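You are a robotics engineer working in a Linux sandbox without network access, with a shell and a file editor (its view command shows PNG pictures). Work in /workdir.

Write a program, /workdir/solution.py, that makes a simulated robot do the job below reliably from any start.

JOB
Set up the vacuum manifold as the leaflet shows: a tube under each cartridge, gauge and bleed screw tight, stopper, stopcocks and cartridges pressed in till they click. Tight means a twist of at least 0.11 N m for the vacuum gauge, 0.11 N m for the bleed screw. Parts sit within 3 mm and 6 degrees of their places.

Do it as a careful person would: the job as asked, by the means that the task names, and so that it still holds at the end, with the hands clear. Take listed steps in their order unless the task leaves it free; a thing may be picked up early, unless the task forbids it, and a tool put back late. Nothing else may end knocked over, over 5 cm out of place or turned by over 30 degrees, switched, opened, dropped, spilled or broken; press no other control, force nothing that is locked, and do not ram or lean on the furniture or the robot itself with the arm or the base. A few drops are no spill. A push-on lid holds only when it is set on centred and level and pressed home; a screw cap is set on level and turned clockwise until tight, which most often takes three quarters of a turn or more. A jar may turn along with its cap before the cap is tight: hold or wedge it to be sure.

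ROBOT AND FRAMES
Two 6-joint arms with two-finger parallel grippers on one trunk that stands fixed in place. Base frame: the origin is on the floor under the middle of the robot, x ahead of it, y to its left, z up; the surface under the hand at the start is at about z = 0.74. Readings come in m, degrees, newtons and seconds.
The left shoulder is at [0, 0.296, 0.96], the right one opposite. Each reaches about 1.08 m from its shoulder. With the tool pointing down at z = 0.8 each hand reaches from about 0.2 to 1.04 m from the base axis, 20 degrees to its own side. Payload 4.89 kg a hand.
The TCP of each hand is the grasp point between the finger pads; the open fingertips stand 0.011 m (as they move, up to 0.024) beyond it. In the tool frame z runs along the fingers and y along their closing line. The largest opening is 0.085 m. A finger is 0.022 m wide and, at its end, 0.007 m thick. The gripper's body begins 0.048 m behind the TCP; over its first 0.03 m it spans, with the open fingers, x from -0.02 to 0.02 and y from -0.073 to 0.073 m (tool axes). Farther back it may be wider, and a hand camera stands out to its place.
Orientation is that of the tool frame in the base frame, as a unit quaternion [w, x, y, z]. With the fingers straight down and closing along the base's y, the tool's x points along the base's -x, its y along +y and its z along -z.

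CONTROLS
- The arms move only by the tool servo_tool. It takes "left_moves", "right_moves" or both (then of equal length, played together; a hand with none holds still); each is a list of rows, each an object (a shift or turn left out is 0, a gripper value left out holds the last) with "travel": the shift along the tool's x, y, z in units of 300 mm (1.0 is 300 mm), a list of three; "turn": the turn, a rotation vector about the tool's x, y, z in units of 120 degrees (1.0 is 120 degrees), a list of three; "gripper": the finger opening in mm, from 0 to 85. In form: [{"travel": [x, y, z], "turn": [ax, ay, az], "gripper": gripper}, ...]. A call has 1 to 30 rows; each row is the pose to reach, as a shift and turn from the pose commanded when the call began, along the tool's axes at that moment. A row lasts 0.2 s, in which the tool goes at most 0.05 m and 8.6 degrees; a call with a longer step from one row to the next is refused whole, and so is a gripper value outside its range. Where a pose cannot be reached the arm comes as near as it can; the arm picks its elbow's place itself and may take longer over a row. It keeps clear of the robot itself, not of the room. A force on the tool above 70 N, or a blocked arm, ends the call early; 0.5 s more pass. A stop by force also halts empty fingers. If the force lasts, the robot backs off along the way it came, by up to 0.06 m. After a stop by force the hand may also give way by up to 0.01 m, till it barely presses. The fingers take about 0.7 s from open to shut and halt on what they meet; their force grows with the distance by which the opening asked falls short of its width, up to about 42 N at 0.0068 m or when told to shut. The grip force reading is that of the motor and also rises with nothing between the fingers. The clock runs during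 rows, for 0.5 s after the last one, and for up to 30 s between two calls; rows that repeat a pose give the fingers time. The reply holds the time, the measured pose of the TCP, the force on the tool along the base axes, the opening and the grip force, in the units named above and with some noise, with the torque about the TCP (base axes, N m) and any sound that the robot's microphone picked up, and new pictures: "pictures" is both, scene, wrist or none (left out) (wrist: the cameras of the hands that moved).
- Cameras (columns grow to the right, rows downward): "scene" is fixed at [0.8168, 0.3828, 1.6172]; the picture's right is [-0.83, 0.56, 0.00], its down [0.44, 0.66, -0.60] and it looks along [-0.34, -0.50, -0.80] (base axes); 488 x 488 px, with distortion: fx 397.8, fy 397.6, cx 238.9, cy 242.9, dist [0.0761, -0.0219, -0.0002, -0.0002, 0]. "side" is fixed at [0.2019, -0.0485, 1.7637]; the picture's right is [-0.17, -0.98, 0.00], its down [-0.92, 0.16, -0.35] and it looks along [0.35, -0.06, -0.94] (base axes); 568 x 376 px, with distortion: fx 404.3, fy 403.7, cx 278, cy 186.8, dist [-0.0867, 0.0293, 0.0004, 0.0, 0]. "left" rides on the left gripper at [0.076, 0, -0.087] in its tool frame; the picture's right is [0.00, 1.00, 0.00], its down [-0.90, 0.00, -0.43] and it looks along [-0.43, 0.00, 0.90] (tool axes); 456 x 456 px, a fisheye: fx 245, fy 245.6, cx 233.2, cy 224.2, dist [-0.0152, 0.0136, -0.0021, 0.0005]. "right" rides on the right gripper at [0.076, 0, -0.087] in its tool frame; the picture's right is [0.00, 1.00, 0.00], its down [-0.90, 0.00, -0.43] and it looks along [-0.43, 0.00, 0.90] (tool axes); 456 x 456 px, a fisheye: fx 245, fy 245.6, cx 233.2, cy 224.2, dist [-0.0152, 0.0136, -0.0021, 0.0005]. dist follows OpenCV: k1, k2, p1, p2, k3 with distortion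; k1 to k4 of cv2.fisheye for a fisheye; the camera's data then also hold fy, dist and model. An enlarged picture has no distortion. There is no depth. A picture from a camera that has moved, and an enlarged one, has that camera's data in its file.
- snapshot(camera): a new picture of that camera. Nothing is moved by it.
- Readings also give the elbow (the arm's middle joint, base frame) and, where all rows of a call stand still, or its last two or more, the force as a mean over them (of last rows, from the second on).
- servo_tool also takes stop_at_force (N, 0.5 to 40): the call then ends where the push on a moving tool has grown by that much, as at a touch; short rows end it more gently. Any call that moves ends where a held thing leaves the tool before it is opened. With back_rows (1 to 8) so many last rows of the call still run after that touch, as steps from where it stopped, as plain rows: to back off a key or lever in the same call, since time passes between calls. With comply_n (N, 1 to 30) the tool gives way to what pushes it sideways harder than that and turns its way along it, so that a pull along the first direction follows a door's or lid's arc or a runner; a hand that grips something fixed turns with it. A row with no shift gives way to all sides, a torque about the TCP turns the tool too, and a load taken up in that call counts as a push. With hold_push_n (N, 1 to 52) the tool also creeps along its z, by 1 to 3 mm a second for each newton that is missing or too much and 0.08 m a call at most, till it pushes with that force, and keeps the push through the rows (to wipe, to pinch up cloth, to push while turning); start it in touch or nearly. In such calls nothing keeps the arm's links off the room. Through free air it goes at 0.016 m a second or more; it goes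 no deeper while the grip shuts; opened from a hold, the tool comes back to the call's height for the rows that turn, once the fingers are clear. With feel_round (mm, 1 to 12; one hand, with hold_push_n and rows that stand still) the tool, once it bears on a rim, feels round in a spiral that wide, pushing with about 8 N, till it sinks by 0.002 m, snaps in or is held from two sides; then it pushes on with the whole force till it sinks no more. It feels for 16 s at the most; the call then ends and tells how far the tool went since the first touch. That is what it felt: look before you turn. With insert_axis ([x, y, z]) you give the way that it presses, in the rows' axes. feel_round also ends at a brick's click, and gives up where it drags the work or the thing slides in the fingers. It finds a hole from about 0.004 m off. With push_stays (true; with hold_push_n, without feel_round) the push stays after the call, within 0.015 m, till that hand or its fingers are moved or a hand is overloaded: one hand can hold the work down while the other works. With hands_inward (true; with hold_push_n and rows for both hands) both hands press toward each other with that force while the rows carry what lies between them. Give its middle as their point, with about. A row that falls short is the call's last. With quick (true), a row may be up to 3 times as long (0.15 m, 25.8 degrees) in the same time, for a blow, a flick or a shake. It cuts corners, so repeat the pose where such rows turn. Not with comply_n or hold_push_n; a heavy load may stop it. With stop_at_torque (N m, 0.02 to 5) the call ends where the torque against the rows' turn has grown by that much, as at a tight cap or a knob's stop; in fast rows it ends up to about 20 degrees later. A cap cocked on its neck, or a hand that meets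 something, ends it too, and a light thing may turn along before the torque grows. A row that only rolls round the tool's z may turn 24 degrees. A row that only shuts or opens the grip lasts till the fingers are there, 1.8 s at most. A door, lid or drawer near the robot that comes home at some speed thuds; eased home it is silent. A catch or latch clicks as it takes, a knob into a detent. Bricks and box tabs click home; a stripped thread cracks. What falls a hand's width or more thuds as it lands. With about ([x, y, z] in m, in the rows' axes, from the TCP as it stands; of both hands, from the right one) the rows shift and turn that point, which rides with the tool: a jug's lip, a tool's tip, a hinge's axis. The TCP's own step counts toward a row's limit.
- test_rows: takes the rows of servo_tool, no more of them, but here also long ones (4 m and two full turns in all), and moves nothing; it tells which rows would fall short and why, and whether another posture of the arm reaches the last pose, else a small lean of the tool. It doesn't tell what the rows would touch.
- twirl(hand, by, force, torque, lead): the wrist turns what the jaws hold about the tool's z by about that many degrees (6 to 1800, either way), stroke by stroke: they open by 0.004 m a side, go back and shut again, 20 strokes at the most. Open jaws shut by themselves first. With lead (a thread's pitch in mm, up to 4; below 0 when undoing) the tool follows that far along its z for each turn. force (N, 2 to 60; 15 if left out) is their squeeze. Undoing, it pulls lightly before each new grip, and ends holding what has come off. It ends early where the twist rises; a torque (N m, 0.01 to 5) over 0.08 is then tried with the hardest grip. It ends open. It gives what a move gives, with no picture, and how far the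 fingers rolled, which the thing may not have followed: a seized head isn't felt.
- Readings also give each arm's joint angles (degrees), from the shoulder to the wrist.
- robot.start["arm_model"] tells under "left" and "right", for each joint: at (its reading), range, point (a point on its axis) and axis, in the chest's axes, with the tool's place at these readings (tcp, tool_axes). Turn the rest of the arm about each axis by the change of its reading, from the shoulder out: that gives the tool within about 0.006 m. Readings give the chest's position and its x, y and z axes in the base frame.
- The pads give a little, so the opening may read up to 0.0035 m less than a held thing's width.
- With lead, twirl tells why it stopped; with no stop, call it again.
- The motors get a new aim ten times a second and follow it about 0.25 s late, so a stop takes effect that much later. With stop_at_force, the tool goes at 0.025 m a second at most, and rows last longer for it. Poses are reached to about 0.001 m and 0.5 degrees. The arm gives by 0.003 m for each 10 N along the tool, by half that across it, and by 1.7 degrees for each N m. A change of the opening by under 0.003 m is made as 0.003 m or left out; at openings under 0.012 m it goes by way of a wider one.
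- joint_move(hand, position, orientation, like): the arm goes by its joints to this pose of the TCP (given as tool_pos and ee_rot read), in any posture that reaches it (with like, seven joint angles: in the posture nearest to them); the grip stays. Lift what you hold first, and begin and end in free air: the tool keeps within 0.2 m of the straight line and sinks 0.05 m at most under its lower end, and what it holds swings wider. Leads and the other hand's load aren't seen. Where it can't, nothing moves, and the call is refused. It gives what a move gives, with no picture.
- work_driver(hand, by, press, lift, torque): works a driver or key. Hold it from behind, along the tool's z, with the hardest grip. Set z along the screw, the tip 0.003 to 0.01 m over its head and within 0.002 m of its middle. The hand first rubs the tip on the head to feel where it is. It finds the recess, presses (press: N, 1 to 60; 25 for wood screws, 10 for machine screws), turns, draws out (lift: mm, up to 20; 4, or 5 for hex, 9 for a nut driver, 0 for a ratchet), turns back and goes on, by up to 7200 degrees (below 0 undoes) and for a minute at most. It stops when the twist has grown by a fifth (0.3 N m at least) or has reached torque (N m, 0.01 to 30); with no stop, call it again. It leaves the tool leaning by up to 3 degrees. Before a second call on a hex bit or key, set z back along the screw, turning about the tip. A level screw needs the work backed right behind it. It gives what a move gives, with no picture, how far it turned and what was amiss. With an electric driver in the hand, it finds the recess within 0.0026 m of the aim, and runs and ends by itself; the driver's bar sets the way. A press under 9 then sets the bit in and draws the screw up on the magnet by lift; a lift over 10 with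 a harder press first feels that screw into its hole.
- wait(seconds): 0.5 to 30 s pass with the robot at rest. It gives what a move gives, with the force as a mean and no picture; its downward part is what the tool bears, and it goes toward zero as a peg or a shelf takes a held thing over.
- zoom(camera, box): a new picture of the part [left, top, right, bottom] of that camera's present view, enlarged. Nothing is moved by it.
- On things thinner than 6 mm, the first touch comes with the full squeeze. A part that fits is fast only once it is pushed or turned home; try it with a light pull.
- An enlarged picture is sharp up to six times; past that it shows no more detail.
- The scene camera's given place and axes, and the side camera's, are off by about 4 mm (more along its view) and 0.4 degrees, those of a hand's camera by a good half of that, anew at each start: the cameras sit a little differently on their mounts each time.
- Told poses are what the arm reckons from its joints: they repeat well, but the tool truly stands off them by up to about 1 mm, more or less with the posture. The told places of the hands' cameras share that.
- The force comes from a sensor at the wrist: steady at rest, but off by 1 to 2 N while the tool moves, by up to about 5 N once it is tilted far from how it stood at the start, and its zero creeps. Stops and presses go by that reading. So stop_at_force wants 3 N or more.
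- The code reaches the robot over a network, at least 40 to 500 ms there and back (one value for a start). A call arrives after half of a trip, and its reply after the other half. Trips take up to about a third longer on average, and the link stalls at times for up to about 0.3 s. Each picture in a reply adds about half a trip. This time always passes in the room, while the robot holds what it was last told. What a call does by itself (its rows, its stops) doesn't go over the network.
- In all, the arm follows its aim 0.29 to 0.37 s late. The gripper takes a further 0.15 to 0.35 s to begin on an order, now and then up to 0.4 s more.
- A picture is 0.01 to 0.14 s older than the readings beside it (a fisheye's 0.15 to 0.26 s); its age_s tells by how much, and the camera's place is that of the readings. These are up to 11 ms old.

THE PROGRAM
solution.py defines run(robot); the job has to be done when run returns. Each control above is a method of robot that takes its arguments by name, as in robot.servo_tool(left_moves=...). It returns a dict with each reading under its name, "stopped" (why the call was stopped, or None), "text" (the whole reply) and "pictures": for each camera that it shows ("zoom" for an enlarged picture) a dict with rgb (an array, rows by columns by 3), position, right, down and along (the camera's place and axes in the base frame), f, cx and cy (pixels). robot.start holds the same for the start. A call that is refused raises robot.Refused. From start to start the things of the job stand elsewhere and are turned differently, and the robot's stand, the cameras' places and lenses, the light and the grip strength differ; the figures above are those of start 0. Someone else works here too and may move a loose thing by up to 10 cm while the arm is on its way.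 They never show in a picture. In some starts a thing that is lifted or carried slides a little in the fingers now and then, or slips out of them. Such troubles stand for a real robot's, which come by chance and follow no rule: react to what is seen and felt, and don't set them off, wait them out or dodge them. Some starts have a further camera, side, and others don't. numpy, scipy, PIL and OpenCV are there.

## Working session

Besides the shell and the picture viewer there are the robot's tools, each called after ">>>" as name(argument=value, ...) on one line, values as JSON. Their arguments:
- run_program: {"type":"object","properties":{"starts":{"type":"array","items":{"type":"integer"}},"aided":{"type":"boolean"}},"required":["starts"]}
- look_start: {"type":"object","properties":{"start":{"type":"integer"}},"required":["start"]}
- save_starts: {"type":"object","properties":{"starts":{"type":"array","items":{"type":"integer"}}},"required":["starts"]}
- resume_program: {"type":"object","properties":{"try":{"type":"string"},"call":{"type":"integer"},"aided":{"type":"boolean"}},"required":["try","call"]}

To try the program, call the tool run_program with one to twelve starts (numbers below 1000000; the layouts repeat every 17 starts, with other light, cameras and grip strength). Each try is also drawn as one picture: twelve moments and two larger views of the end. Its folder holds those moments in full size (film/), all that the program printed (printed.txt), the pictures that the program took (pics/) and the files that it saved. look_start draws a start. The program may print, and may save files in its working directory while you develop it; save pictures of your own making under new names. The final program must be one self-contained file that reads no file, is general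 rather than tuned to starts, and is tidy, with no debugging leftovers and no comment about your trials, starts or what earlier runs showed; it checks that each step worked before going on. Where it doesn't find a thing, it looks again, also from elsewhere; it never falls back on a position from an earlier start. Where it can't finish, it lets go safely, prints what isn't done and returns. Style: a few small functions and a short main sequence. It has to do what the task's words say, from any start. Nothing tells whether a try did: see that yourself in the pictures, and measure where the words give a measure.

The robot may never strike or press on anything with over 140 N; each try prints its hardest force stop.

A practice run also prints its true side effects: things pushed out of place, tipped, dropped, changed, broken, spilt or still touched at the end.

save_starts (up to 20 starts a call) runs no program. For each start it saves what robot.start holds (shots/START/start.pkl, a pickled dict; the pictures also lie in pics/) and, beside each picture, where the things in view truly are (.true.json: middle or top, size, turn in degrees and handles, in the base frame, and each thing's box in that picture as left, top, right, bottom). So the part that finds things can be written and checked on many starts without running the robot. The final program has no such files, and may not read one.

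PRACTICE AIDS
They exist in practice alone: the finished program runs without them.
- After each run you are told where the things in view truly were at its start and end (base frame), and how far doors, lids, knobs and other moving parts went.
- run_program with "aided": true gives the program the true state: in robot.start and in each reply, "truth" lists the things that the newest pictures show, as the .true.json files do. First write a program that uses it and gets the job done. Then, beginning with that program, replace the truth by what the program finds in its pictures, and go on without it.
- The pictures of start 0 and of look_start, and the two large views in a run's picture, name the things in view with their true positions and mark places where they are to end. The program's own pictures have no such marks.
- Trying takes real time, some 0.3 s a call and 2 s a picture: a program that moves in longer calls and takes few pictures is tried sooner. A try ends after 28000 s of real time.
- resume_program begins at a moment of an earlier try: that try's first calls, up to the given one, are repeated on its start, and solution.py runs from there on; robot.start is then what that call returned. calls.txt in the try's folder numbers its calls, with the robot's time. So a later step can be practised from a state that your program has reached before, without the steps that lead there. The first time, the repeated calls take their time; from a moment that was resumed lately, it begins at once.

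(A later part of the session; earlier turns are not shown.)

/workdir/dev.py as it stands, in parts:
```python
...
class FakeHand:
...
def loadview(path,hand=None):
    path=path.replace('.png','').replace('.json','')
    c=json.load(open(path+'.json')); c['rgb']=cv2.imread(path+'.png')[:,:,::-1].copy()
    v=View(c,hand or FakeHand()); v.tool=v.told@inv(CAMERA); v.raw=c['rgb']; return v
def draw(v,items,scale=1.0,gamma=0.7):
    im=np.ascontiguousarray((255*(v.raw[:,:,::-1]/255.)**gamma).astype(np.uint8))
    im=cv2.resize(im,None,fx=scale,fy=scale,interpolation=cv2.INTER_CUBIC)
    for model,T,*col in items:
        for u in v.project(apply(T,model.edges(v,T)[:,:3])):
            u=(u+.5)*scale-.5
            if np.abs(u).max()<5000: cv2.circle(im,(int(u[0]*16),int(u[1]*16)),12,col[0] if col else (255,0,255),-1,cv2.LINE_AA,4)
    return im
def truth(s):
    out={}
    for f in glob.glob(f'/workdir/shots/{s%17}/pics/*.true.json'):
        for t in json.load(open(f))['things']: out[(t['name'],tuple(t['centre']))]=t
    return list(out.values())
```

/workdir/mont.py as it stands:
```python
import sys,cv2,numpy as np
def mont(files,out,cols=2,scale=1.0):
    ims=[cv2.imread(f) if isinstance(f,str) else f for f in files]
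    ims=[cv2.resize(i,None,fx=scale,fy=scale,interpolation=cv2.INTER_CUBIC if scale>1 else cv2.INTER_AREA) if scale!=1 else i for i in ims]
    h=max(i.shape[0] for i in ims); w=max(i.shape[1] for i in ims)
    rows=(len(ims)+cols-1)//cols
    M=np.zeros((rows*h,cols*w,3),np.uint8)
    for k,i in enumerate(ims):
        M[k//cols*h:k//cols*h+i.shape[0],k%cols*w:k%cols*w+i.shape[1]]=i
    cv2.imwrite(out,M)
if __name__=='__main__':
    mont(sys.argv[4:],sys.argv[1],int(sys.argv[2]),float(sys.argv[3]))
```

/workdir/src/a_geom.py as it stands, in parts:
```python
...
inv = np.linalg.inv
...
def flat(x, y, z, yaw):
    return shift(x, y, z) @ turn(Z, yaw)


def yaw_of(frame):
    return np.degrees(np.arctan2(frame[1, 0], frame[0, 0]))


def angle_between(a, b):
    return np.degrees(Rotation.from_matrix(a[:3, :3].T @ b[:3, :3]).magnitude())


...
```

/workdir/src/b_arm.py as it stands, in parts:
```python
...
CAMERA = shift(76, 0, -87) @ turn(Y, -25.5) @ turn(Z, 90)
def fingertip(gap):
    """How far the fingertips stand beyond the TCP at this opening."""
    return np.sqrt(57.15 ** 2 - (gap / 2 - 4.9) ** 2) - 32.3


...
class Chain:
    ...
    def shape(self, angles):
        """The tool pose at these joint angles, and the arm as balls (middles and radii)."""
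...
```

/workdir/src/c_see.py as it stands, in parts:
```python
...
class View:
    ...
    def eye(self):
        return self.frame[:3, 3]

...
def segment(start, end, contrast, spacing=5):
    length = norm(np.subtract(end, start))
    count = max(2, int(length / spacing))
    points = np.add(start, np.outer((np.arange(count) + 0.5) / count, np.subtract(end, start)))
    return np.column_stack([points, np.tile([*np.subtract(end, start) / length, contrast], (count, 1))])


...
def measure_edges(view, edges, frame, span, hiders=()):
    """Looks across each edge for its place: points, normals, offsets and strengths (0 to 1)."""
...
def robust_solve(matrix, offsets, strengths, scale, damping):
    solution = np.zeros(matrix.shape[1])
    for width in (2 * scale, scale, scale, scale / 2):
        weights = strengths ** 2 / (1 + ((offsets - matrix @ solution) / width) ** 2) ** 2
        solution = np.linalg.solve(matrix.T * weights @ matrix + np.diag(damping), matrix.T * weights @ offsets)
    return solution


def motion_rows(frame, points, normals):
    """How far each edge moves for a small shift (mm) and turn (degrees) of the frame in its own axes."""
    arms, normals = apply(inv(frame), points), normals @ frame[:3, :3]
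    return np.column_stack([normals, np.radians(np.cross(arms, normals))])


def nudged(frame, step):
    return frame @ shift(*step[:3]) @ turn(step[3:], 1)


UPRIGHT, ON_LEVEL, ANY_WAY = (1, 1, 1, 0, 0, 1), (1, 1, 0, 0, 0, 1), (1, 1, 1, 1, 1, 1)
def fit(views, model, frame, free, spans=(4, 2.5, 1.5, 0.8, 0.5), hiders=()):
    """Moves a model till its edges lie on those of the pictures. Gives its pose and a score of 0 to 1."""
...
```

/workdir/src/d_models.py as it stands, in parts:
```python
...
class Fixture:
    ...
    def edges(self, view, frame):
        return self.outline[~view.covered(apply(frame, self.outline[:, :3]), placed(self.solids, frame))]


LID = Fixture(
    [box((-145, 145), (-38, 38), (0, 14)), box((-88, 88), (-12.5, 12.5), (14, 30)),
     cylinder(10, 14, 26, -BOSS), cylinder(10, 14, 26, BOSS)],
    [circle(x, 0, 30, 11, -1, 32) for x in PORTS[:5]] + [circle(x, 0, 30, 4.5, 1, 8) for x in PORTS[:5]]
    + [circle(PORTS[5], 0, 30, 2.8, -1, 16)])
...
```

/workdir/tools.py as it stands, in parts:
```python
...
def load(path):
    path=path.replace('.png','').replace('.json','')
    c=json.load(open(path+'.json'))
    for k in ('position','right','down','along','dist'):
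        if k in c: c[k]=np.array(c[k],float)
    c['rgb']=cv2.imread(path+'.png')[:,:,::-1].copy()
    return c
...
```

>>> run_program(starts=[0,3,4,7,12], aided=true)

```text
start 0: the program ran to its end; ended at 115 s after 75 calls; force stops 0; side effects: none; picture: runs/008_start0/film.png
truly, at the start (base frame, m): manifold tank middle [0.616, -0.025, 0.788], turned -92.0 degrees; collection rack middle [0.723, -0.024, 0.778], turned -91.0 degrees; manifold lid middle [0.498, -0.024, 0.755], turned -87.0 degrees; collection tube middle [0.484, 0.203, 0.781], turned -93.0 degrees; collection tube middle [0.522, 0.201, 0.781], turned -93.0 degrees; collection tube middle [0.56, 0.198, 0.781], turned -93.0 degrees; collection tube middle [0.598, 0.196, 0.781], turned -93.0 degrees; collection tube middle [0.636, 0.194, 0.781], turned -93.0 degrees; red stopcock middle [0.752, -0.328, 0.745], turned -109.0 degrees; red cartridge middle [0.448, -0.382, 0.749], turned -104.0 degrees; yellow stopcock middle [0.408, -0.158, 0.745], turned 19.0 degrees; yellow cartridge middle [0.814, -0.105, 0.749], turned -107.0 degrees; green stopcock middle [0.742, -0.437, 0.745], turned 43.0 degrees; green cartridge middle [0.532, -0.228, 0.749], turned -171.0 degrees; blue stopcock middle [0.576, -0.449, 0.745], turned 83.0 degrees; blue cartridge middle [0.727, -0.219, 0.749], turned 52.0 degrees
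truly, at the end (base frame, m): manifold tank middle [0.616, -0.025, 0.788], turned -92.0 degrees; collection rack middle [0.723, -0.024, 0.778], turned -91.0 degrees; manifold lid middle [0.498, -0.024, 0.755], turned -87.0 degrees; collection tube middle [0.484, 0.203, 0.781], turned -93.0 degrees; collection tube middle [0.522, 0.201, 0.781], turned -93.0 degrees; collection tube middle [0.56, 0.198, 0.781], turned -93.0 degrees; collection tube middle [0.598, 0.196, 0.781], turned -93.0 degrees; collection tube middle [0.636, 0.194, 0.781], turned -93.0 degrees; red stopcock middle [0.752, -0.328, 0.745], turned -109.0 degrees; red cartridge middle [0.448, -0.382, 0.749], turned -104.0 degrees; yellow stopcock middle [0.408, -0.158, 0.745], turned 19.0 degrees; yellow cartridge middle [0.814, -0.105, 0.749], turned -107.0 degrees; green stopcock middle [0.742, -0.437, 0.745], turned 43.0 degrees; green cartridge middle [0.532, -0.228, 0.749], turned -171.0 degrees; blue stopcock middle [0.576, -0.449, 0.745], turned 83.0 degrees; blue cartridge middle [0.727, -0.219, 0.749], turned 52.0 degrees

start 3: the program ran to its end; ended at 127 s after 75 calls; force stops 0; side effects: none; picture: runs/008_start3/film.png
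truly, at the start (base frame, m): manifold tank middle [0.709, -0.042, 0.788], turned -88.0 degrees; collection rack middle [0.816, -0.02, 0.778], turned -88.0 degrees; manifold lid middle [0.593, -0.04, 0.755], turned -90.0 degrees; collection tube middle [0.655, 0.208, 0.781], turned -98.0 degrees; collection tube middle [0.692, 0.203, 0.781], turned -98.0 degrees; collection tube middle [0.73, 0.197, 0.781], turned -98.0 degrees; collection tube middle [0.768, 0.192, 0.781], turned -98.0 degrees; collection tube middle [0.805, 0.186, 0.781], turned -98.0 degrees; red stopcock middle [0.889, -0.085, 0.745], turned -26.0 degrees; red cartridge middle [0.564, -0.268, 0.749], turned -111.0 degrees; yellow stopcock middle [0.789, -0.418, 0.745], turned -42.0 degrees; yellow cartridge middle [0.81, -0.208, 0.749], turned 148.0 degrees; green stopcock middle [0.468, -0.253, 0.745], turned 108.0 degrees; green cartridge middle [0.858, -0.349, 0.749], turned 21.0 degrees; blue stopcock middle [0.856, -0.283, 0.745], turned -29.0 degrees; blue cartridge middle [0.517, -0.059, 0.749], turned -131.0 degrees
truly, at the end (base frame, m): manifold tank middle [0.709, -0.042, 0.788], turned -88.0 degrees; collection rack middle [0.816, -0.02, 0.778], turned -88.0 degrees; manifold lid middle [0.593, -0.04, 0.755], turned -90.0 degrees; collection tube middle [0.655, 0.208, 0.781], turned -98.0 degrees; collection tube middle [0.692, 0.203, 0.781], turned -98.0 degrees; collection tube middle [0.73, 0.197, 0.781], turned -98.0 degrees; collection tube middle [0.768, 0.192, 0.781], turned -98.0 degrees; collection tube middle [0.805, 0.186, 0.781], turned -98.0 degrees; red stopcock middle [0.889, -0.085, 0.745], turned -26.0 degrees; red cartridge middle [0.564, -0.268, 0.749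], turned -111.0 degrees; yellow stopcock middle [0.789, -0.418, 0.745], turned -42.0 degrees; yellow cartridge middle [0.81, -0.208, 0.749], turned 148.0 degrees; green stopcock middle [0.468, -0.253, 0.745], turned 108.0 degrees; green cartridge middle [0.858, -0.349, 0.749], turned 21.0 degrees; blue stopcock middle [0.856, -0.283, 0.745], turned -29.0 degrees; blue cartridge middle [0.517, -0.059, 0.749], turned -131.0 degrees

start 4: the program ran to its end; ended at 132 s after 75 calls; force stops 0; side effects: none; picture: runs/008_start4/film.png
truly, at the start (base frame, m): manifold tank middle [0.594, -0.022, 0.788], turned -93.0 degrees; collection rack middle [0.735, 0.04, 0.778], turned -86.0 degrees; manifold lid middle [0.472, -0.021, 0.755], turned -89.0 degrees; collection tube middle [0.48, 0.25, 0.781], turned -114.0 degrees; collection tube middle [0.515, 0.235, 0.781], turned -114.0 degrees; collection tube middle [0.55, 0.219, 0.781], turned -114.0 degrees; collection tube middle [0.584, 0.203, 0.781], turned -114.0 degrees; collection tube middle [0.619, 0.188, 0.781], turned -114.0 degrees; red stopcock middle [0.666, -0.434, 0.745], turned -40.0 degrees; red cartridge middle [0.415, -0.422, 0.749], turned 107.0 degrees; yellow stopcock middle [0.375, -0.161, 0.745], turned 169.0 degrees; yellow cartridge middle [0.689, -0.202, 0.749], turned 130.0 degrees; green stopcock middle [0.718, -0.141, 0.745], turned -49.0 degrees; green cartridge middle [0.482, -0.251, 0.749], turned 86.0 degrees; blue stopcock middle [0.5, -0.315, 0.745], turned 95.0 degrees; blue cartridge middle [0.633, -0.229, 0.749], turned -176.0 degrees
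truly, at the end (base frame, m): manifold tank middle [0.594, -0.022, 0.788], turned -93.0 degrees; collection rack middle [0.735, 0.04, 0.778], turned -86.0 degrees; manifold lid middle [0.472, -0.021, 0.755], turned -89.0 degrees; collection tube middle [0.48, 0.25, 0.781], turned -114.0 degrees; collection tube middle [0.515, 0.235, 0.781], turned -114.0 degrees; collection tube middle [0.55, 0.219, 0.781], turned -114.0 degrees; collection tube middle [0.584, 0.203, 0.781], turned -114.0 degrees; collection tube middle [0.619, 0.188, 0.781], turned -114.0 degrees; red stopcock middle [0.666, -0.434, 0.745], turned -40.0 degrees; red cartridge middle [0.415, -0.422, 0.749], turned 107.0 degrees; yellow stopcock middle [0.375, -0.161, 0.745], turned 169.0 degrees; yellow cartridge middle [0.689, -0.202, 0.749], turned 130.0 degrees; green stopcock middle [0.718, -0.141, 0.745], turned -49.0 degrees; green cartridge middle [0.482, -0.251, 0.749], turned 86.0 degrees; blue stopcock middle [0.5, -0.315, 0.745], turned 95.0 degrees; blue cartridge middle [0.633, -0.229, 0.749], turned -176.0 degrees

start 7: the program ran to its end; ended at 127 s after 75 calls; force stops 0; side effects: none; picture: runs/008_start7/film.png
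truly, at the start (base frame, m): manifold tank middle [0.713, -0.031, 0.788], turned -88.0 degrees; collection rack middle [0.83, -0.03, 0.778], turned -90.0 degrees; manifold lid middle [0.558, -0.034, 0.755], turned -82.0 degrees; collection tube middle [0.612, 0.203, 0.781], turned -75.0 degrees; collection tube middle [0.649, 0.213, 0.781], turned -75.0 degrees; collection tube middle [0.685, 0.223, 0.781], turned -75.0 degrees; collection tube middle [0.722, 0.233, 0.781], turned -75.0 degrees; collection tube middle [0.759, 0.243, 0.781], turned -75.0 degrees; red stopcock middle [0.632, -0.223, 0.745], turned 129.0 degrees; red cartridge middle [0.627, -0.446, 0.749], turned 174.0 degrees; yellow stopcock middle [0.598, -0.23, 0.745], turned -83.0 degrees; yellow cartridge middle [0.769, -0.417, 0.749], turned -3.0 degrees; green stopcock middle [0.948, -0.046, 0.745], turned 20.0 degrees; green cartridge middle [0.701, -0.389, 0.749], turned 172.0 degrees; blue stopcock middle [0.828, -0.45, 0.745], turned 155.0 degrees; blue cartridge middle [0.535, -0.256, 0.749], turned -59.0 degrees
truly, at the end (base frame, m): manifold tank middle [0.713, -0.031, 0.788], turned -88.0 degrees; collection rack middle [0.83, -0.03, 0.778], turned -90.0 degrees; manifold lid middle [0.558, -0.034, 0.755], turned -82.0 degrees; collection tube middle [0.612, 0.203, 0.781], turned -75.0 degrees; collection tube middle [0.649, 0.213, 0.781], turned -75.0 degrees; collection tube middle [0.685, 0.223, 0.781], turned -75.0 degrees; collection tube middle [0.722, 0.233, 0.781], turned -75.0 degrees; collection tube middle [0.759, 0.243, 0.781], turned -75.0 degrees; red stopcock middle [0.632, -0.223, 0.745], turned 129.0 degrees; red cartridge middle [0.627, -0.446, 0.749],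 turned 174.0 degrees; yellow stopcock middle [0.598, -0.23, 0.745], turned -83.0 degrees; yellow cartridge middle [0.769, -0.417, 0.749], turned -3.0 degrees; green stopcock middle [0.948, -0.046, 0.745], turned 20.0 degrees; green cartridge middle [0.701, -0.389, 0.749], turned 172.0 degrees; blue stopcock middle [0.828, -0.45, 0.745], turned 155.0 degrees; blue cartridge middle [0.535, -0.256, 0.749], turned -59.0 degrees

start 12: the program ran to its end; ended at 118 s after 75 calls; force stops 0; side effects: none; picture: runs/008_start12/film.png
truly, at the start (base frame, m): manifold tank middle [0.705, -0.054, 0.788], turned -88.0 degrees; collection rack middle [0.83, -0.03, 0.778], turned -90.0 degrees; manifold lid middle [0.595, -0.025, 0.755], turned -89.0 degrees; collection tube middle [0.693, 0.231, 0.781], turned -91.0 degrees; collection tube middle [0.731, 0.231, 0.781], turned -91.0 degrees; collection tube middle [0.769, 0.23, 0.781], turned -91.0 degrees; collection tube middle [0.807, 0.229, 0.781], turned -91.0 degrees; collection tube middle [0.845, 0.228, 0.781], turned -91.0 degrees; red stopcock middle [0.802, -0.473, 0.745], turned 104.0 degrees; red cartridge middle [0.776, -0.41, 0.749], turned -146.0 degrees; yellow stopcock middle [0.572, -0.287, 0.745], turned 7.0 degrees; yellow cartridge middle [0.52, -0.243, 0.749], turned -97.0 degrees; green stopcock middle [0.498, -0.362, 0.745], turned 58.0 degrees; green cartridge middle [0.957, -0.06, 0.749], turned -171.0 degrees; blue stopcock middle [0.499, 0.008, 0.745], turned 48.0 degrees; blue cartridge middle [0.814, -0.19, 0.749], turned 103.0 degrees
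truly, at the end (base frame, m): manifold tank middle [0.705, -0.054, 0.788], turned -88.0 degrees; collection rack middle [0.83, -0.03, 0.778], turned -90.0 degrees; manifold lid middle [0.595, -0.025, 0.755], turned -89.0 degrees; collection tube middle [0.693, 0.231, 0.781], turned -91.0 degrees; collection tube middle [0.731, 0.231, 0.781], turned -91.0 degrees; collection tube middle [0.769, 0.23, 0.781], turned -91.0 degrees; collection tube middle [0.807, 0.229, 0.781], turned -91.0 degrees; collection tube middle [0.845, 0.228, 0.781], turned -91.0 degrees; red stopcock middle [0.802, -0.473, 0.745], turned 104.0 degrees; red cartridge middle [0.776, -0.41, 0.749], turned -146.0 degrees; yellow stopcock middle [0.572, -0.287, 0.745], turned 7.0 degrees; yellow cartridge middle [0.52, -0.243, 0.749], turned -97.0 degrees; green stopcock middle [0.498, -0.362, 0.745], turned 58.0 degrees; green cartridge middle [0.957, -0.06, 0.749], turned -171.0 degrees; blue stopcock middle [0.499, 0.008, 0.745], turned 48.0 degrees; blue cartridge middle [0.814, -0.19, 0.749], turned 103.0 degrees
```

```bash
cd /workdir; ls runs/008_start0 runs/008_start0/pics | head -30; cut -c1-260 runs/008_start0/log.txt | (head -16; echo ...; tail -22); cat runs/008_start0/printed.txt; python3 mont.py v/a.png 6 0.55 runs/008_start0/pics/0*_zoom.png
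```

```text
runs/008_start0:
calls.txt
film
film.png
log.txt
pics
printed.txt
solution.py
truth.pkl
views.pkl

runs/008_start0/pics:
000_left.json
000_left.png
000_right.json
000_right.png
000_scene.json
000_scene.png
000_side.json
000_side.png
005_zoom.json
005_zoom.png
006_zoom.json
006_zoom.png
009_zoom.json
009_zoom.png
014_zoom.json
014_zoom.png
018_zoom.json
018_zoom.png
1 2.9s l servo moves=11 -> (429.8 329.9 1049.7 yaw -179.9 tilt 180.0) gap 85.1 F[1.2 0.  0.5] T[0.02 0.18 0.  ]  left joints allow a turn about the tool's z of: [160.0, -180.0]
2 4.8s r servo moves=6 -> (429.8 -330.2 1049.8 yaw 179.9 tilt 180.0) gap 85.1 F[-0.1  0.2  0.6] T[-0.03 -0.03 -0.01]  right joints allow a turn about the tool's z of: [180.0, -160.0]
3 5.8s l wait seconds=0.5 -> (429.9 330.0 1049.7 yaw -179.9 tilt 179.9) gap 85.1 F[ 0.7 -0.1 -0.1] T[0.02 0.1  0.  ]  
4 zoom l f=870
5 zoom l f=873
6 7.7s l servo moves=2 -> (429.9 330.0 1049.7 yaw 180.0 tilt 179.9) gap 30.0 F[ 0.7 -0.2  0.1] T[0.05 0.09 0.01]  left joints allow a turn about the tool's z of: [160.0, -180.0]
7 8.7s l wait seconds=0.5 -> (429.9 330.0 1049.7 yaw -179.9 tilt 179.9) gap 30.0 F[0.9 0.2 0.6] T[-0.02  0.11  0.  ]  
8 zoom l f=866
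9 10.5s l servo moves=2 -> (429.9 330.0 1049.7 yaw -179.9 tilt 179.9) gap 85.1 F[ 1.1  0.3 -0.2] T[-0.03  0.15  0.01]  left joints allow a turn about the tool's z of: [160.0, -180.0]
10 14.0s l servo moves=14 -> (537.8 -24.3 890.4 yaw 180.0 tilt 179.9) gap 85.1 F[ 0.7  1.2 -0.3] T[-0.15  0.11  0.  ]  left joints allow a turn about the tool's z of: [200.0, -140.0]
11 15.0s l wait seconds=0.5 -> (537.9 -24.1 890.6 yaw 180.0 tilt 180.0) gap 85.1 F[0.8 1.2 0.3] T[-0.15  0.12  0.  ]  
12 zoom l f=385
13 18.4s l servo moves=13 -> (504.9 15.6 890.3 yaw -100.0 tilt 179.7) gap 85.1 F[ 0.2  0.2 -0.3] T[ 0.    0.01 -0.01]  left joints allow a turn about the tool's z of: [280.0, -60.0]
14 19.5s l wait seconds=0.5 -> (504.9 15.6 890.3 yaw -100.0 tilt 179.7) gap 85.1 F[ 0.3 -0.4 -0.9] T[ 0.08  0.04 -0.01]  
15 zoom l f=385
16 25.1s l servo moves=24 -> (504.6 -63.0 889.3 yaw 100.1 tilt 179.6) gap 85.1 F[ 1.9  0.5 -0.1] T[-0.07  0.27  0.  ]  left joints allow a turn about the tool's z of: [130.0, -220.0]
...
7 936.4 yaw -180.0 tilt 135.0) gap 25.2 F[0.1 0.7 2.1] T[0.19 0.02 0.  ]  left joints allow a turn about the tool's z of: [190.0, -150.0]
## approach 0 [-0.1  -0.07  0.09] [-0.71 -1.2  -0.09]
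72 zoom l f=560
73 zoom r f=424
74 113.5s l servo moves=3 -> (429.8 -9.6 930.9 yaw 180.0 tilt 135.1) gap 25.2 F[0.7 0.9 2. ] T[ 0.15  0.08 -0.06]  left joints allow a turn about the tool's z of: [200.0, -150.0]
## approach -8 [ 0.2  -0.35  8.15] [-0.64 -1.2  -0.02]
75 115.4s l servo moves=6 -> (429.8 60.4 999.8 yaw 180.0 tilt 135.1) gap 25.2 F[-0.5  0.4  1.6] T[ 0.16 -0.05  0.05]  left joints allow a turn about the tool's z of: [180.0, -160.0]
```

View /workdir/v/a.png

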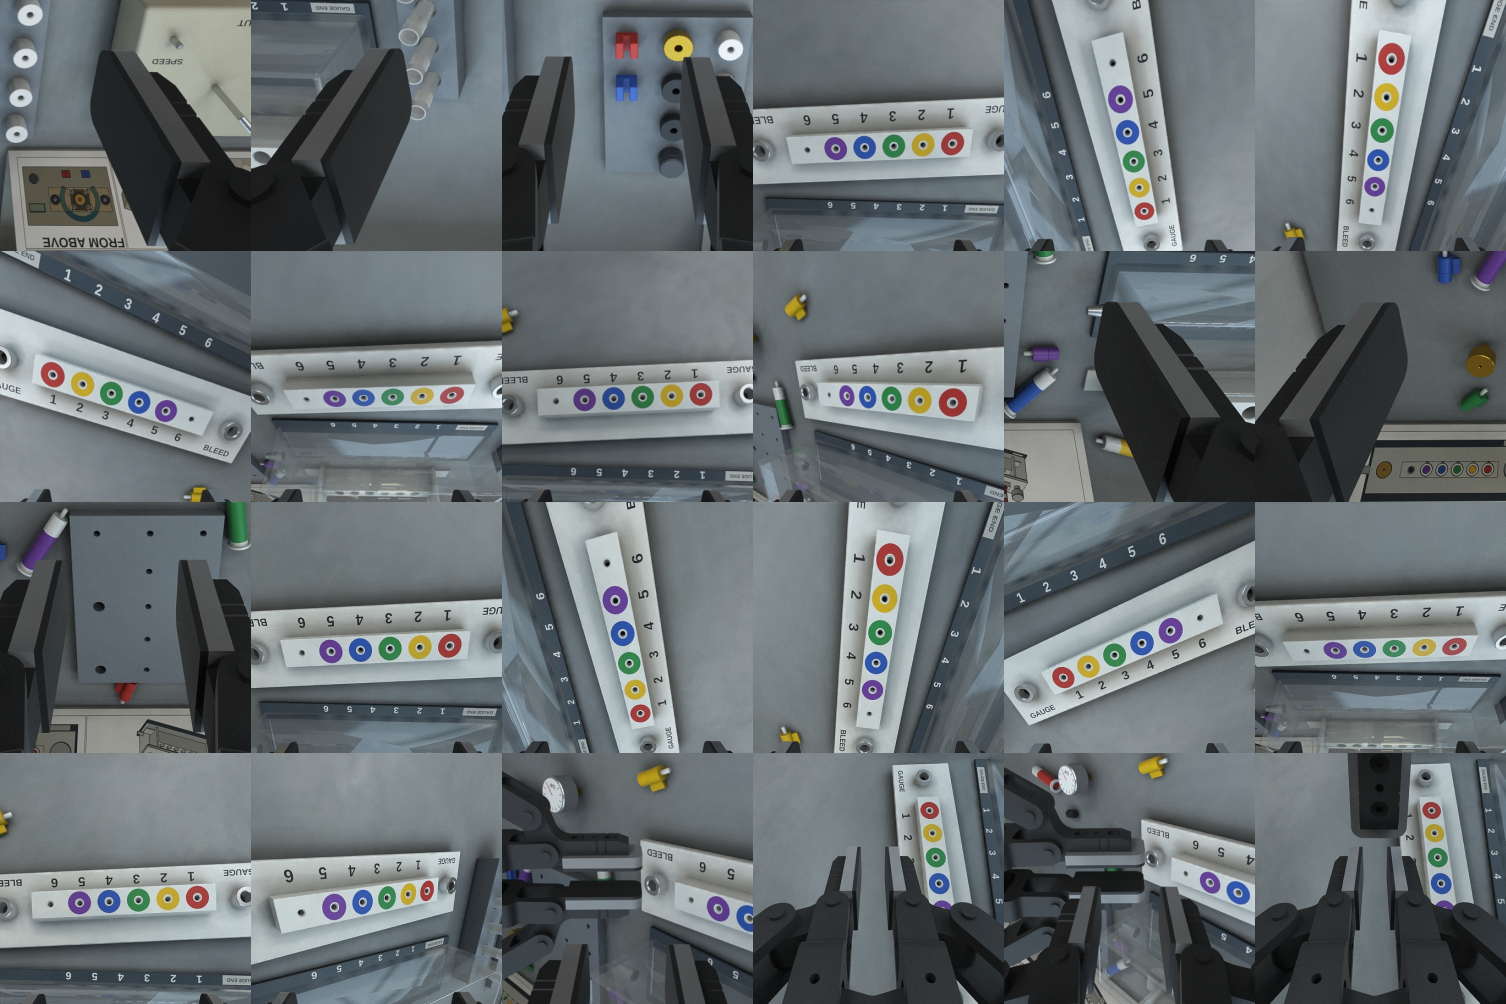

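```bash
cd /workdir && cat >> dev.py <<'EOF'
def runviews(run):
    """views of a try, with the tool, gap and mount error they were taken with"""
    out=[]; f=open(run+'/views.pkl','rb'); files=sorted(glob.glob(run+'/pics/*_zoom.png'),key=lambda p:int(p.split('/')[-1].split('_')[0])); recs=[]
    while True:
        try: recs.append(pickle.load(f))
        except EOFError: break
    files=files[-len(recs):] if len(files)>len(recs) else files
    for r,p in zip(recs,files):
        h=FakeHand(); h.name=r['hand']; h.mount_error=r['mount']; h.gap=r['gap']
        v=loadview(p,h); v.tool=r['tool']; v.gap=r['gap']; v.n=r['n']; v.other=r['other']; v.path=p; h.tool=v.tool
        assert np.abs(v.told-r['told']).max()<0.2,(p,r['n'])
        out.append(v)
    return out
def sheet(path,ims,cols):
    h,w=ims[0].shape[:2]; rows=-(-len(ims)//cols); out=np.zeros((rows*h,cols*w,3),np.uint8)
    for i,im in enumerate(ims): out[i//cols*h:i//cols*h+h,i%cols*w:i%cols*w+w]=im
    cv2.imwrite(path,out)
EOF
cat > t_cal.py <<'EOF'
from dev import *
res={}
for s in (0,3,4,7,12):
    run=f'runs/008_start{s}'; V=runviews(run)
    T={t['name']:t for t in pickle.load(open(run+'/truth.pkl','rb'))}
    lid0=flat(*np.multiply(T['manifold lid']['centre'][:2],1000),740,T['manifold lid']['yaw'])
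    for name,idx in (('left',range(3,10)),('right',range(13,20))):
        vs=[V[i] for i in idx]; M=np.eye(4); lid=lid0.copy()
        for span in (6,5,4,3,2,1.5,1,.7,.5,.5):
            A=[];o=[];w=[]
            for v in vs:
                v.hand.mount_error=M
                p,n,off,st=measure_edges(v,LID.edges(v,lid),lid,span)
                A.append(np.column_stack([motion_rows(lid,p,n)*UPRIGHT,-motion_rows(v.frame,p,n)]));o.append(off);w.append(st)
            AA,oo,ww=np.vstack(A),np.concatenate(o),np.concatenate(w)
            st=robust_solve(AA,oo,ww,max(span/2,.4),[.02]*12)
            lid=nudged(lid,st[:6]); M=nudged(M,st[6:])
        per=[np.median(np.abs(x)) for x in o]
        for v in V:
            if v.hand.name==name: v.hand.mount_error=M
        print(s,name,'lid-truth',(lid[:3,3]-lid0[:3,3]),'%.2f'%(yaw_of(lid)-yaw_of(lid0)),'mount',M[:3,3],Rotation.from_matrix(M[:3,:3]).as_rotvec(degrees=True),'res',np.array(per))
        res[s,name]=M
    v=V[0]; print('told cam in tool',(inv(v.tool)@v.told)[:3,3],angle_between(inv(v.tool)@v.told,CAMERA))
pickle.dump(res,open('v/mounts.pkl','wb'))
EOF
python3 t_cal.py
```

```text
0 left lid-truth [-1.    1.87  0.45] -0.20 mount [-0.4  -0.35 -1.54] [-0.27  0.06 -0.32] res [0.25 0.26 0.26 0.25 0.2  0.28 0.26]
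0 right lid-truth [ 0.49 -0.3  -0.32] -0.58 mount [0.38 0.29 2.12] [0.05 0.26 0.21] res [0.19 0.22 0.21 0.2  0.19 0.2  0.19]
told cam in tool [ 76.57   1.15 -87.85] 0.09725911897299824
3 left lid-truth [ 0.47 -1.2   1.41] 0.30 mount [-2.19 -0.04 -1.1 ] [-0.1  -0.05 -0.06] res [0.27 0.29 0.26 0.25 0.22 0.24 0.28]
3 right lid-truth [ 0.47  0.99 -0.61] 0.11 mount [ 4.53  2.06 -2.83] [-0.3  -0.39 -0.26] res [0.27 0.28 0.27 0.28 0.23 0.26 0.3 ]
told cam in tool [ 75.22  -1.5  -87.95] 0.10669839566270646
4 left lid-truth [-0.73 -0.48  0.61] 0.94 mount [-1.2  -1.43 -3.44] [-1.01  0.12 -0.74] res [0.37 0.4  0.37 0.37 0.28 0.41 0.39]
4 right lid-truth [ 1.15  0.74 -0.82] 0.49 mount [ 2.52  1.81 -6.92] [ 0.21 -0.06 -0.67] res [0.27 0.27 0.27 0.27 0.25 0.29 0.29]
told cam in tool [ 77.   -0.7 -88. ] 0.1291447855353755
7 left lid-truth [-1.07  0.06  0.63] 0.55 mount [ 0.31 -1.55 -2.4 ] [-0.25 -0.03 -0.11] res [0.28 0.27 0.26 0.27 0.22 0.26 0.25]
7 right lid-truth [ 0.05  0.7  -0.85] 0.12 mount [ 0.5  -2.34  2.1 ] [-0.38 -0.05 -0.08] res [0.25 0.28 0.25 0.27 0.21 0.25 0.23]
told cam in tool [ 76.5   -0.15 -87.6 ] 0.09968419168851914
12 left lid-truth [-1.16  0.91  0.92] -0.21 mount [-0.14 -1.96 -0.83] [-0.52  0.28 -0.12] res [0.26 0.27 0.26 0.26 0.21 0.27 0.23]
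12 right lid-truth [-0.7  -0.97 -1.81] -0.76 mount [0.41 0.13 2.1 ] [-0.29 -0.05  0.38] res [0.29 0.31 0.29 0.29 0.25 0.28 0.27]
told cam in tool [ 76.    1.5 -87.8] 0.11487935003208691
```

```bash
cd /workdir && cat > t_pad.py <<'EOF'
from dev import *
res=pickle.load(open('v/mounts.pkl','rb'))
class Pads:
    def __init__(s,gap,tip=None,half=11,thick=6.5,length=37.5):
        tip=fingertip(gap) if tip is None else tip; s.groups=[]
        for side in (1,-1):
            y=side*gap/2; yo=side*(gap/2+thick)
            s.groups+= [segment((-half,y,tip-30),(-half,y,tip-4),0,1.5),segment((-half+4,y,tip),(half-4,y,tip),0,.7),
                        segment((half,y,tip-length+2),(half,y,tip-4),0,1.5),segment((half,yo,tip-length+2),(half,yo,tip-4),0,1.5),
                        segment((half,y,tip-length),(half,yo,tip-length),0,.7)]
    def edges(s,v,T): return np.vstack(s.groups)
if __name__=='__main__':
    ims=[]
    for s in (0,7):
        V=runviews(f'runs/008_start{s}')
        for v in V: v.hand.mount_error=res[s,v.hand.name]
        for i in (10,11,12): ims.append(draw(V[i],[(Pads(V[i].gap),V[i].tool)],1.2,0.5))
    sheet('v/a.png',ims,3)
EOF
python3 t_pad.py
```

```text
(no output)
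```

View /workdir/v/a.png

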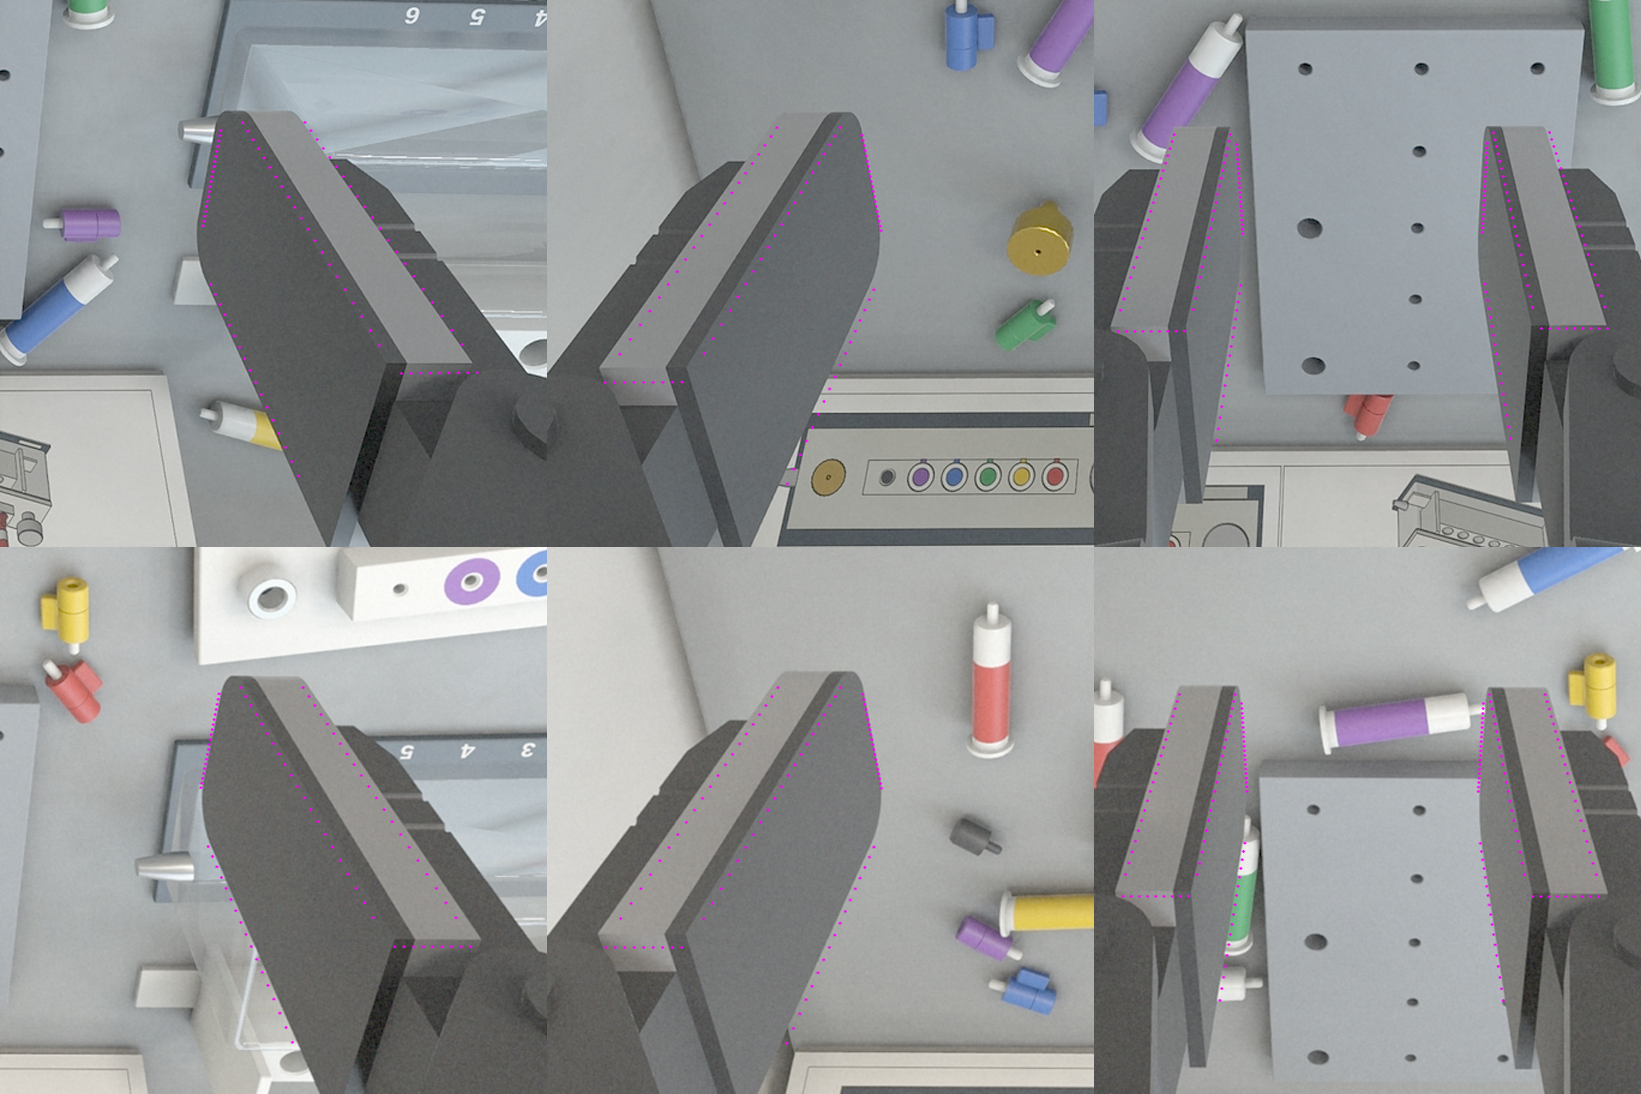

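```bash
cd /workdir && cat > t_pad2.py <<'EOF'
from dev import *
from scipy.optimize import least_squares
res=pickle.load(open('v/mounts.pkl','rb'))
def groups(gap,p):
    inner,outer,base,tipd,far,face=p; tip=fingertip(gap)+tipd; G=[]
    for side in (1,-1):
        y=side*gap/2
        G+=[segment((11,y+side*inner,tip-35),(11,y+side*inner,tip-4),0,1.5),
            segment((11,y+side*outer,tip-35),(11,y+side*outer,tip-8),0,1.5),
            segment((11,y+side*.5,tip-base),(11,y+side*6,tip-base),0,.4),
            segment((10.4,y+side*.8,tip-1),(10.4,y+side*6,tip-1),0,.4),
            segment((-far,y+side*face,tip-28),(-far,y+side*face,tip-5),0,1.5),
            segment((-7,y+side*face,tip),(7,y+side*face,tip),0,1)]
    return G
p=np.array([1.2,6.6,37.3,0,11,0.])
S=[]
for s in (0,3,4,7,12):
    V=runviews(f'runs/008_start{s}')
    for i in (2,12):
        v=V[i]; v.hand.mount_error=res[s,v.hand.name]; S.append(v)
class M:
    def __init__(s,G): s.G=G
    def edges(s,v,T): return np.vstack(s.G)
for it in range(3):
    D=[];O=[];ims=[]
    for v in S:
        G=groups(v.gap,p); T,sc=fit([v],M(G),v.tool,(1,1,1,0,0,0),(1.2,.8,.5,.4,.3))
        D.append((inv(v.tool)@T)[:3,3]); o=[]
        for g in G:
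            pt,n,off,st=measure_edges(v,g,T,.4); o.append(np.median(off))
        O.append(o); ims.append(draw(v,[(M(G),T)],0.8,0.5))
    D=np.array(D);O=np.array(O)
    break
print([round(v.gap,2) for v in S]); print(D); print('mean',D.mean(0),'sd',D.std(0)); print(O); print(O.mean(0)); print(O.std(0))
sheet('v/a.png',ims,5)
EOF
python3 t_pad2.py
```

```text
[30.0, 30.5, 30.4, 29.9, 30.5, 29.5, 30.4, 29.6, 30.4, 30.0]
[[-0.47  0.32 -0.89]
 [-0.13 -0.44  0.36]
 [-1.55 -0.52 -0.1 ]
 [-2.79 -0.2   3.31]
 [ 0.15 -0.73  0.52]
 [ 0.04  1.04 -0.81]
 [ 1.56  0.39 -3.67]
 [ 1.39 -0.02 -1.27]
 [-0.41  0.63 -1.22]
 [-0.38  0.3   1.07]]
mean [-0.26  0.08 -0.27] sd [1.2  0.53 1.73]
[[ 0.01  0.08 -0.22  0.01 -0.06 -0.08 -0.08  0.07 -0.19  0.01 -0.51 -0.27]
 [ 0.38  0.04  0.02 -0.13 -0.05  0.   -0.25  0.04  0.11 -0.06  0.03  0.11]
 [ 0.19  0.01 -0.03 -0.51 -0.15 -0.24  0.01  0.03 -0.05  0.03  0.08  0.12]
 [ 0.01  0.09 -0.12 -0.12 -0.17 -0.04  0.01 -0.04 -0.09 -0.05 -0.   -0.07]
 [ 0.    0.05 -0.11  0.03  0.12  0.01 -0.1   0.04  0.06 -0.52  0.03 -0.09]
 [ 0.14 -0.18  0.01 -0.13  0.06 -0.08  0.13 -0.01 -0.28 -0.12  0.04 -0.19]
 [ 0.31  0.    0.05  0.    0.02 -0.26 -0.35 -0.03  0.02 -0.04 -0.05  0.13]
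 [ 0.36  0.    0.04 -0.04 -0.02  0.07 -0.2   0.12  0.15 -0.1  -0.04  0.04]
 [ 0.01 -0.01 -0.12 -0.06 -0.11 -0.06 -0.1   0.11 -0.16 -0.03 -0.25 -0.13]
 [ 0.09 -0.09  0.04 -0.26  0.22  0.   -0.01 -0.04  0.16 -0.41 -0.03 -0.03]]
[ 0.15 -0.   -0.04 -0.12 -0.01 -0.07 -0.09  0.03 -0.03 -0.13 -0.07 -0.04]
[0.15 0.08 0.09 0.15 0.12 0.1  0.14 0.06 0.14 0.18 0.17 0.13]
```

```bash
cd /workdir && cat > t_pad2.py <<'EOF'
from dev import *
res=pickle.load(open('v/mounts.pkl','rb'))
def groups(gap,p):
    inner,outer,base,tipd,far,face=p; tip=fingertip(gap)+tipd; G=[]
    for side in (1,-1):
        y=side*gap/2
        G+=[segment((11,y+side*inner,tip-35),(11,y+side*inner,tip-4),-side*SG,1.5),
            segment((11,y+side*outer,tip-35),(11,y+side*outer,tip-8),side*SG,1.5),
            segment((11,y+side*1.5,tip-base),(11,y+side*6,tip-base),0,.4),
            segment((10.4,y+side*.5,tip-1),(10.4,y+side*6,tip-1),0,.4),
            segment((-far,y+side*face,tip-28),(-far,y+side*face,tip-5),-side*SG,1.5),
            segment((-7,y+side*face,tip),(7,y+side*face,tip),-side*SG,1)]
    return G
p=np.array([1.2,6.6,37.3,0,11,0.])
S=[]
for s in (0,3,4,7,12):
    V=runviews(f'runs/008_start{s}')
    for i in (2,12):
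        v=V[i]; v.hand.mount_error=res[s,v.hand.name]; S.append(v)
class M:
    def __init__(s,G): s.G=G
    def edges(s,v,T): return np.vstack(s.G)
for SG in (1,-1):
    D=[];O=[];ims=[];SC=[]
    for v in S:
        G=groups(v.gap,p); T,sc=fit([v],M(G),v.tool,(1,1,1,0,0,0),(3,2,1.2,.8,.5,.4,.3,.3))
        D.append((inv(v.tool)@T)[:3,3]); o=[]; SC.append(sc)
        for g in G:
            pt,n,off,st=measure_edges(v,g,T,.4); o.append(np.median(off))
        O.append(o); ims.append(draw(v,[(M(G),T)],0.8,0.5))
    D=np.array(D);O=np.array(O)
    print(SG,np.array(SC))
    if np.mean(SC)>.45:
        print(D); print('mean',D.mean(0),'sd',D.std(0));print(O.mean(0)); print(O.std(0)); sheet('v/a.png',ims,5)
EOF
python3 t_pad2.py; grep -h "gap 3[01]\|gap 29" runs/008_start*/log.txt | cut -c1-100
```

```text
1 [0.48 0.48 0.42 0.43 0.44 0.37 0.48 0.47 0.37 0.42]
-1 [0.49 0.48 0.49 0.48 0.43 0.42 0.5  0.5  0.5  0.47]
[[-1.72  0.59  1.22]
 [-3.27  0.07  3.99]
 [ 0.05 -1.19 -3.58]
 [-2.57  1.4   3.08]
 [ 0.16 -0.74  0.49]
 [-2.92  1.4   2.66]
 [ 1.12  0.37 -2.98]
 [-2.03  0.52  2.28]
 [-1.71  0.9   1.03]
 [-1.59  0.01  2.3 ]]
mean [-1.45  0.33  1.05] sd [1.37 0.8  2.38]
[-0.09 -0.17 -0.05  0.03 -0.11 -0.18 -0.04 -0.11  0.06 -0.07 -0.25 -0.22]
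[0.12 0.14 0.08 0.07 0.25 0.18 0.07 0.18 0.14 0.18 0.26 0.28]
6 7.7s l servo moves=2 -> (429.9 330.0 1049.7 yaw 180.0 tilt 179.9) gap 30.0 F[ 0.7 -0.2  0.1] T[0.0
7 8.7s l wait seconds=0.5 -> (429.9 330.0 1049.7 yaw -179.9 tilt 179.9) gap 30.0 F[0.9 0.2 0.6] T[-0
36 52.8s r servo moves=2 -> (429.9 -330.3 1049.9 yaw 180.0 tilt 180.0) gap 30.5 F[-0.4  0.   0.5] T[
37 53.8s r wait seconds=0.5 -> (429.9 -330.3 1049.9 yaw 180.0 tilt 180.0) gap 30.5 F[-0.4 -0.5  0.5]
6 8.0s l servo moves=2 -> (430.3 329.6 1050.0 yaw 180.0 tilt 180.0) gap 30.4 F[ 0.2 -0.5 -0.5] T[0.0
7 9.1s l wait seconds=0.5 -> (430.3 329.6 1050.0 yaw 180.0 tilt 180.0) gap 30.4 F[ 0.3 -0.5 -0.5] T[
36 54.0s r servo moves=2 -> (429.8 -330.0 1050.1 yaw 180.0 tilt 179.9) gap 30.0 F[-0.7  0.3 -0.5] T[
37 55.0s r wait seconds=0.5 -> (429.8 -330.0 1050.1 yaw 180.0 tilt 179.9) gap 30.0 F[-0.7  0.4 -0.6]
6 8.0s l servo moves=2 -> (430.0 329.5 1049.9 yaw 180.0 tilt 180.0) gap 30.4 F[0.3 0.  0.4] T[-0.01 
7 9.2s l wait seconds=0.5 -> (430.0 329.5 1049.9 yaw 180.0 tilt 180.0) gap 30.4 F[0.3 0.1 0.5] T[-0.
36 58.1s r servo moves=2 -> (429.8 -330.5 1050.0 yaw 180.0 tilt 179.9) gap 29.9 F[ 0.3 -0.2  0. ] T[
37 59.3s r wait seconds=0.5 -> (429.8 -330.5 1050.0 yaw 180.0 tilt 179.9) gap 29.9 F[-0.1 -0.1 -0.2]
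6 9.3s l servo moves=2 -> (430.1 329.6 1049.9 yaw 180.0 tilt 180.0) gap 30.5 F[-0.1  0.   0.1] T[-0.
7 10.6s l wait seconds=0.5 -> (430.1 329.6 1049.9 yaw 180.0 tilt 180.0) gap 30.5 F[-0.3 -0.4 -0.3] T
36 61.6s r servo moves=2 -> (430.2 -330.2 1049.6 yaw 180.0 tilt 180.0) gap 29.5 F[0.8 0.4 0.6] T[-0.
37 62.8s r wait seconds=0.5 -> (430.2 -330.2 1049.6 yaw 180.0 tilt 180.0) gap 29.5 F[0.7 0.5 0.4] T[
6 8.6s l servo moves=2 -> (430.4 329.1 1049.8 yaw -179.9 tilt 180.0) gap 30.4 F[-0.2  0.   0.4] T[ 0
7 9.8s l wait seconds=0.5 -> (430.4 329.1 1049.8 yaw -179.9 tilt 180.0) gap 30.4 F[-0.3 -0.1  0.3] T
36 58.5s r servo moves=2 -> (430.2 -330.1 1049.9 yaw -179.9 tilt 180.0) gap 29.6 F[0.1 0.3 0.2] T[-0
37 59.7s r wait seconds=0.5 -> (430.2 -330.0 1049.9 yaw -179.9 tilt 180.0) gap 29.6 F[0.2 0.  0.3] T
```

```bash
cd /workdir && sed -i 's/(-far,y+side\*face,tip-5),-side\*SG/(-far,y+side*face,tip-5),side*SG/; s/(7,y+side\*face,tip),-side\*SG/(7,y+side*face,tip),side*SG/; s/for SG in (1,-1)/for SG in (1,)/' t_pad2.py && python3 t_pad2.py
```

```text
1 [0.6  0.64 0.64 0.61 0.54 0.59 0.63 0.65 0.66 0.6 ]
[[ 1.55  1.07 -4.2 ]
 [-0.16 -0.47 -0.98]
 [ 0.76 -1.14 -4.75]
 [ 0.52  2.14 -2.26]
 [ 3.67 -0.15 -5.29]
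 [-0.01  1.04 -2.4 ]
 [ 1.58  0.39 -3.71]
 [ 1.45 -0.06 -3.33]
 [ 1.61  1.45 -4.39]
 [ 1.68 -0.53 -3.2 ]]
mean [ 1.26  0.37 -3.45] sd [1.04 0.98 1.24]
[ 0.26 -0.06 -0.04  0.02  0.02 -0.25 -0.26 -0.01 -0.01 -0.08 -0.01  0.18]
[0.12 0.1  0.03 0.06 0.03 0.07 0.12 0.12 0.15 0.17 0.03 0.1 ]
```

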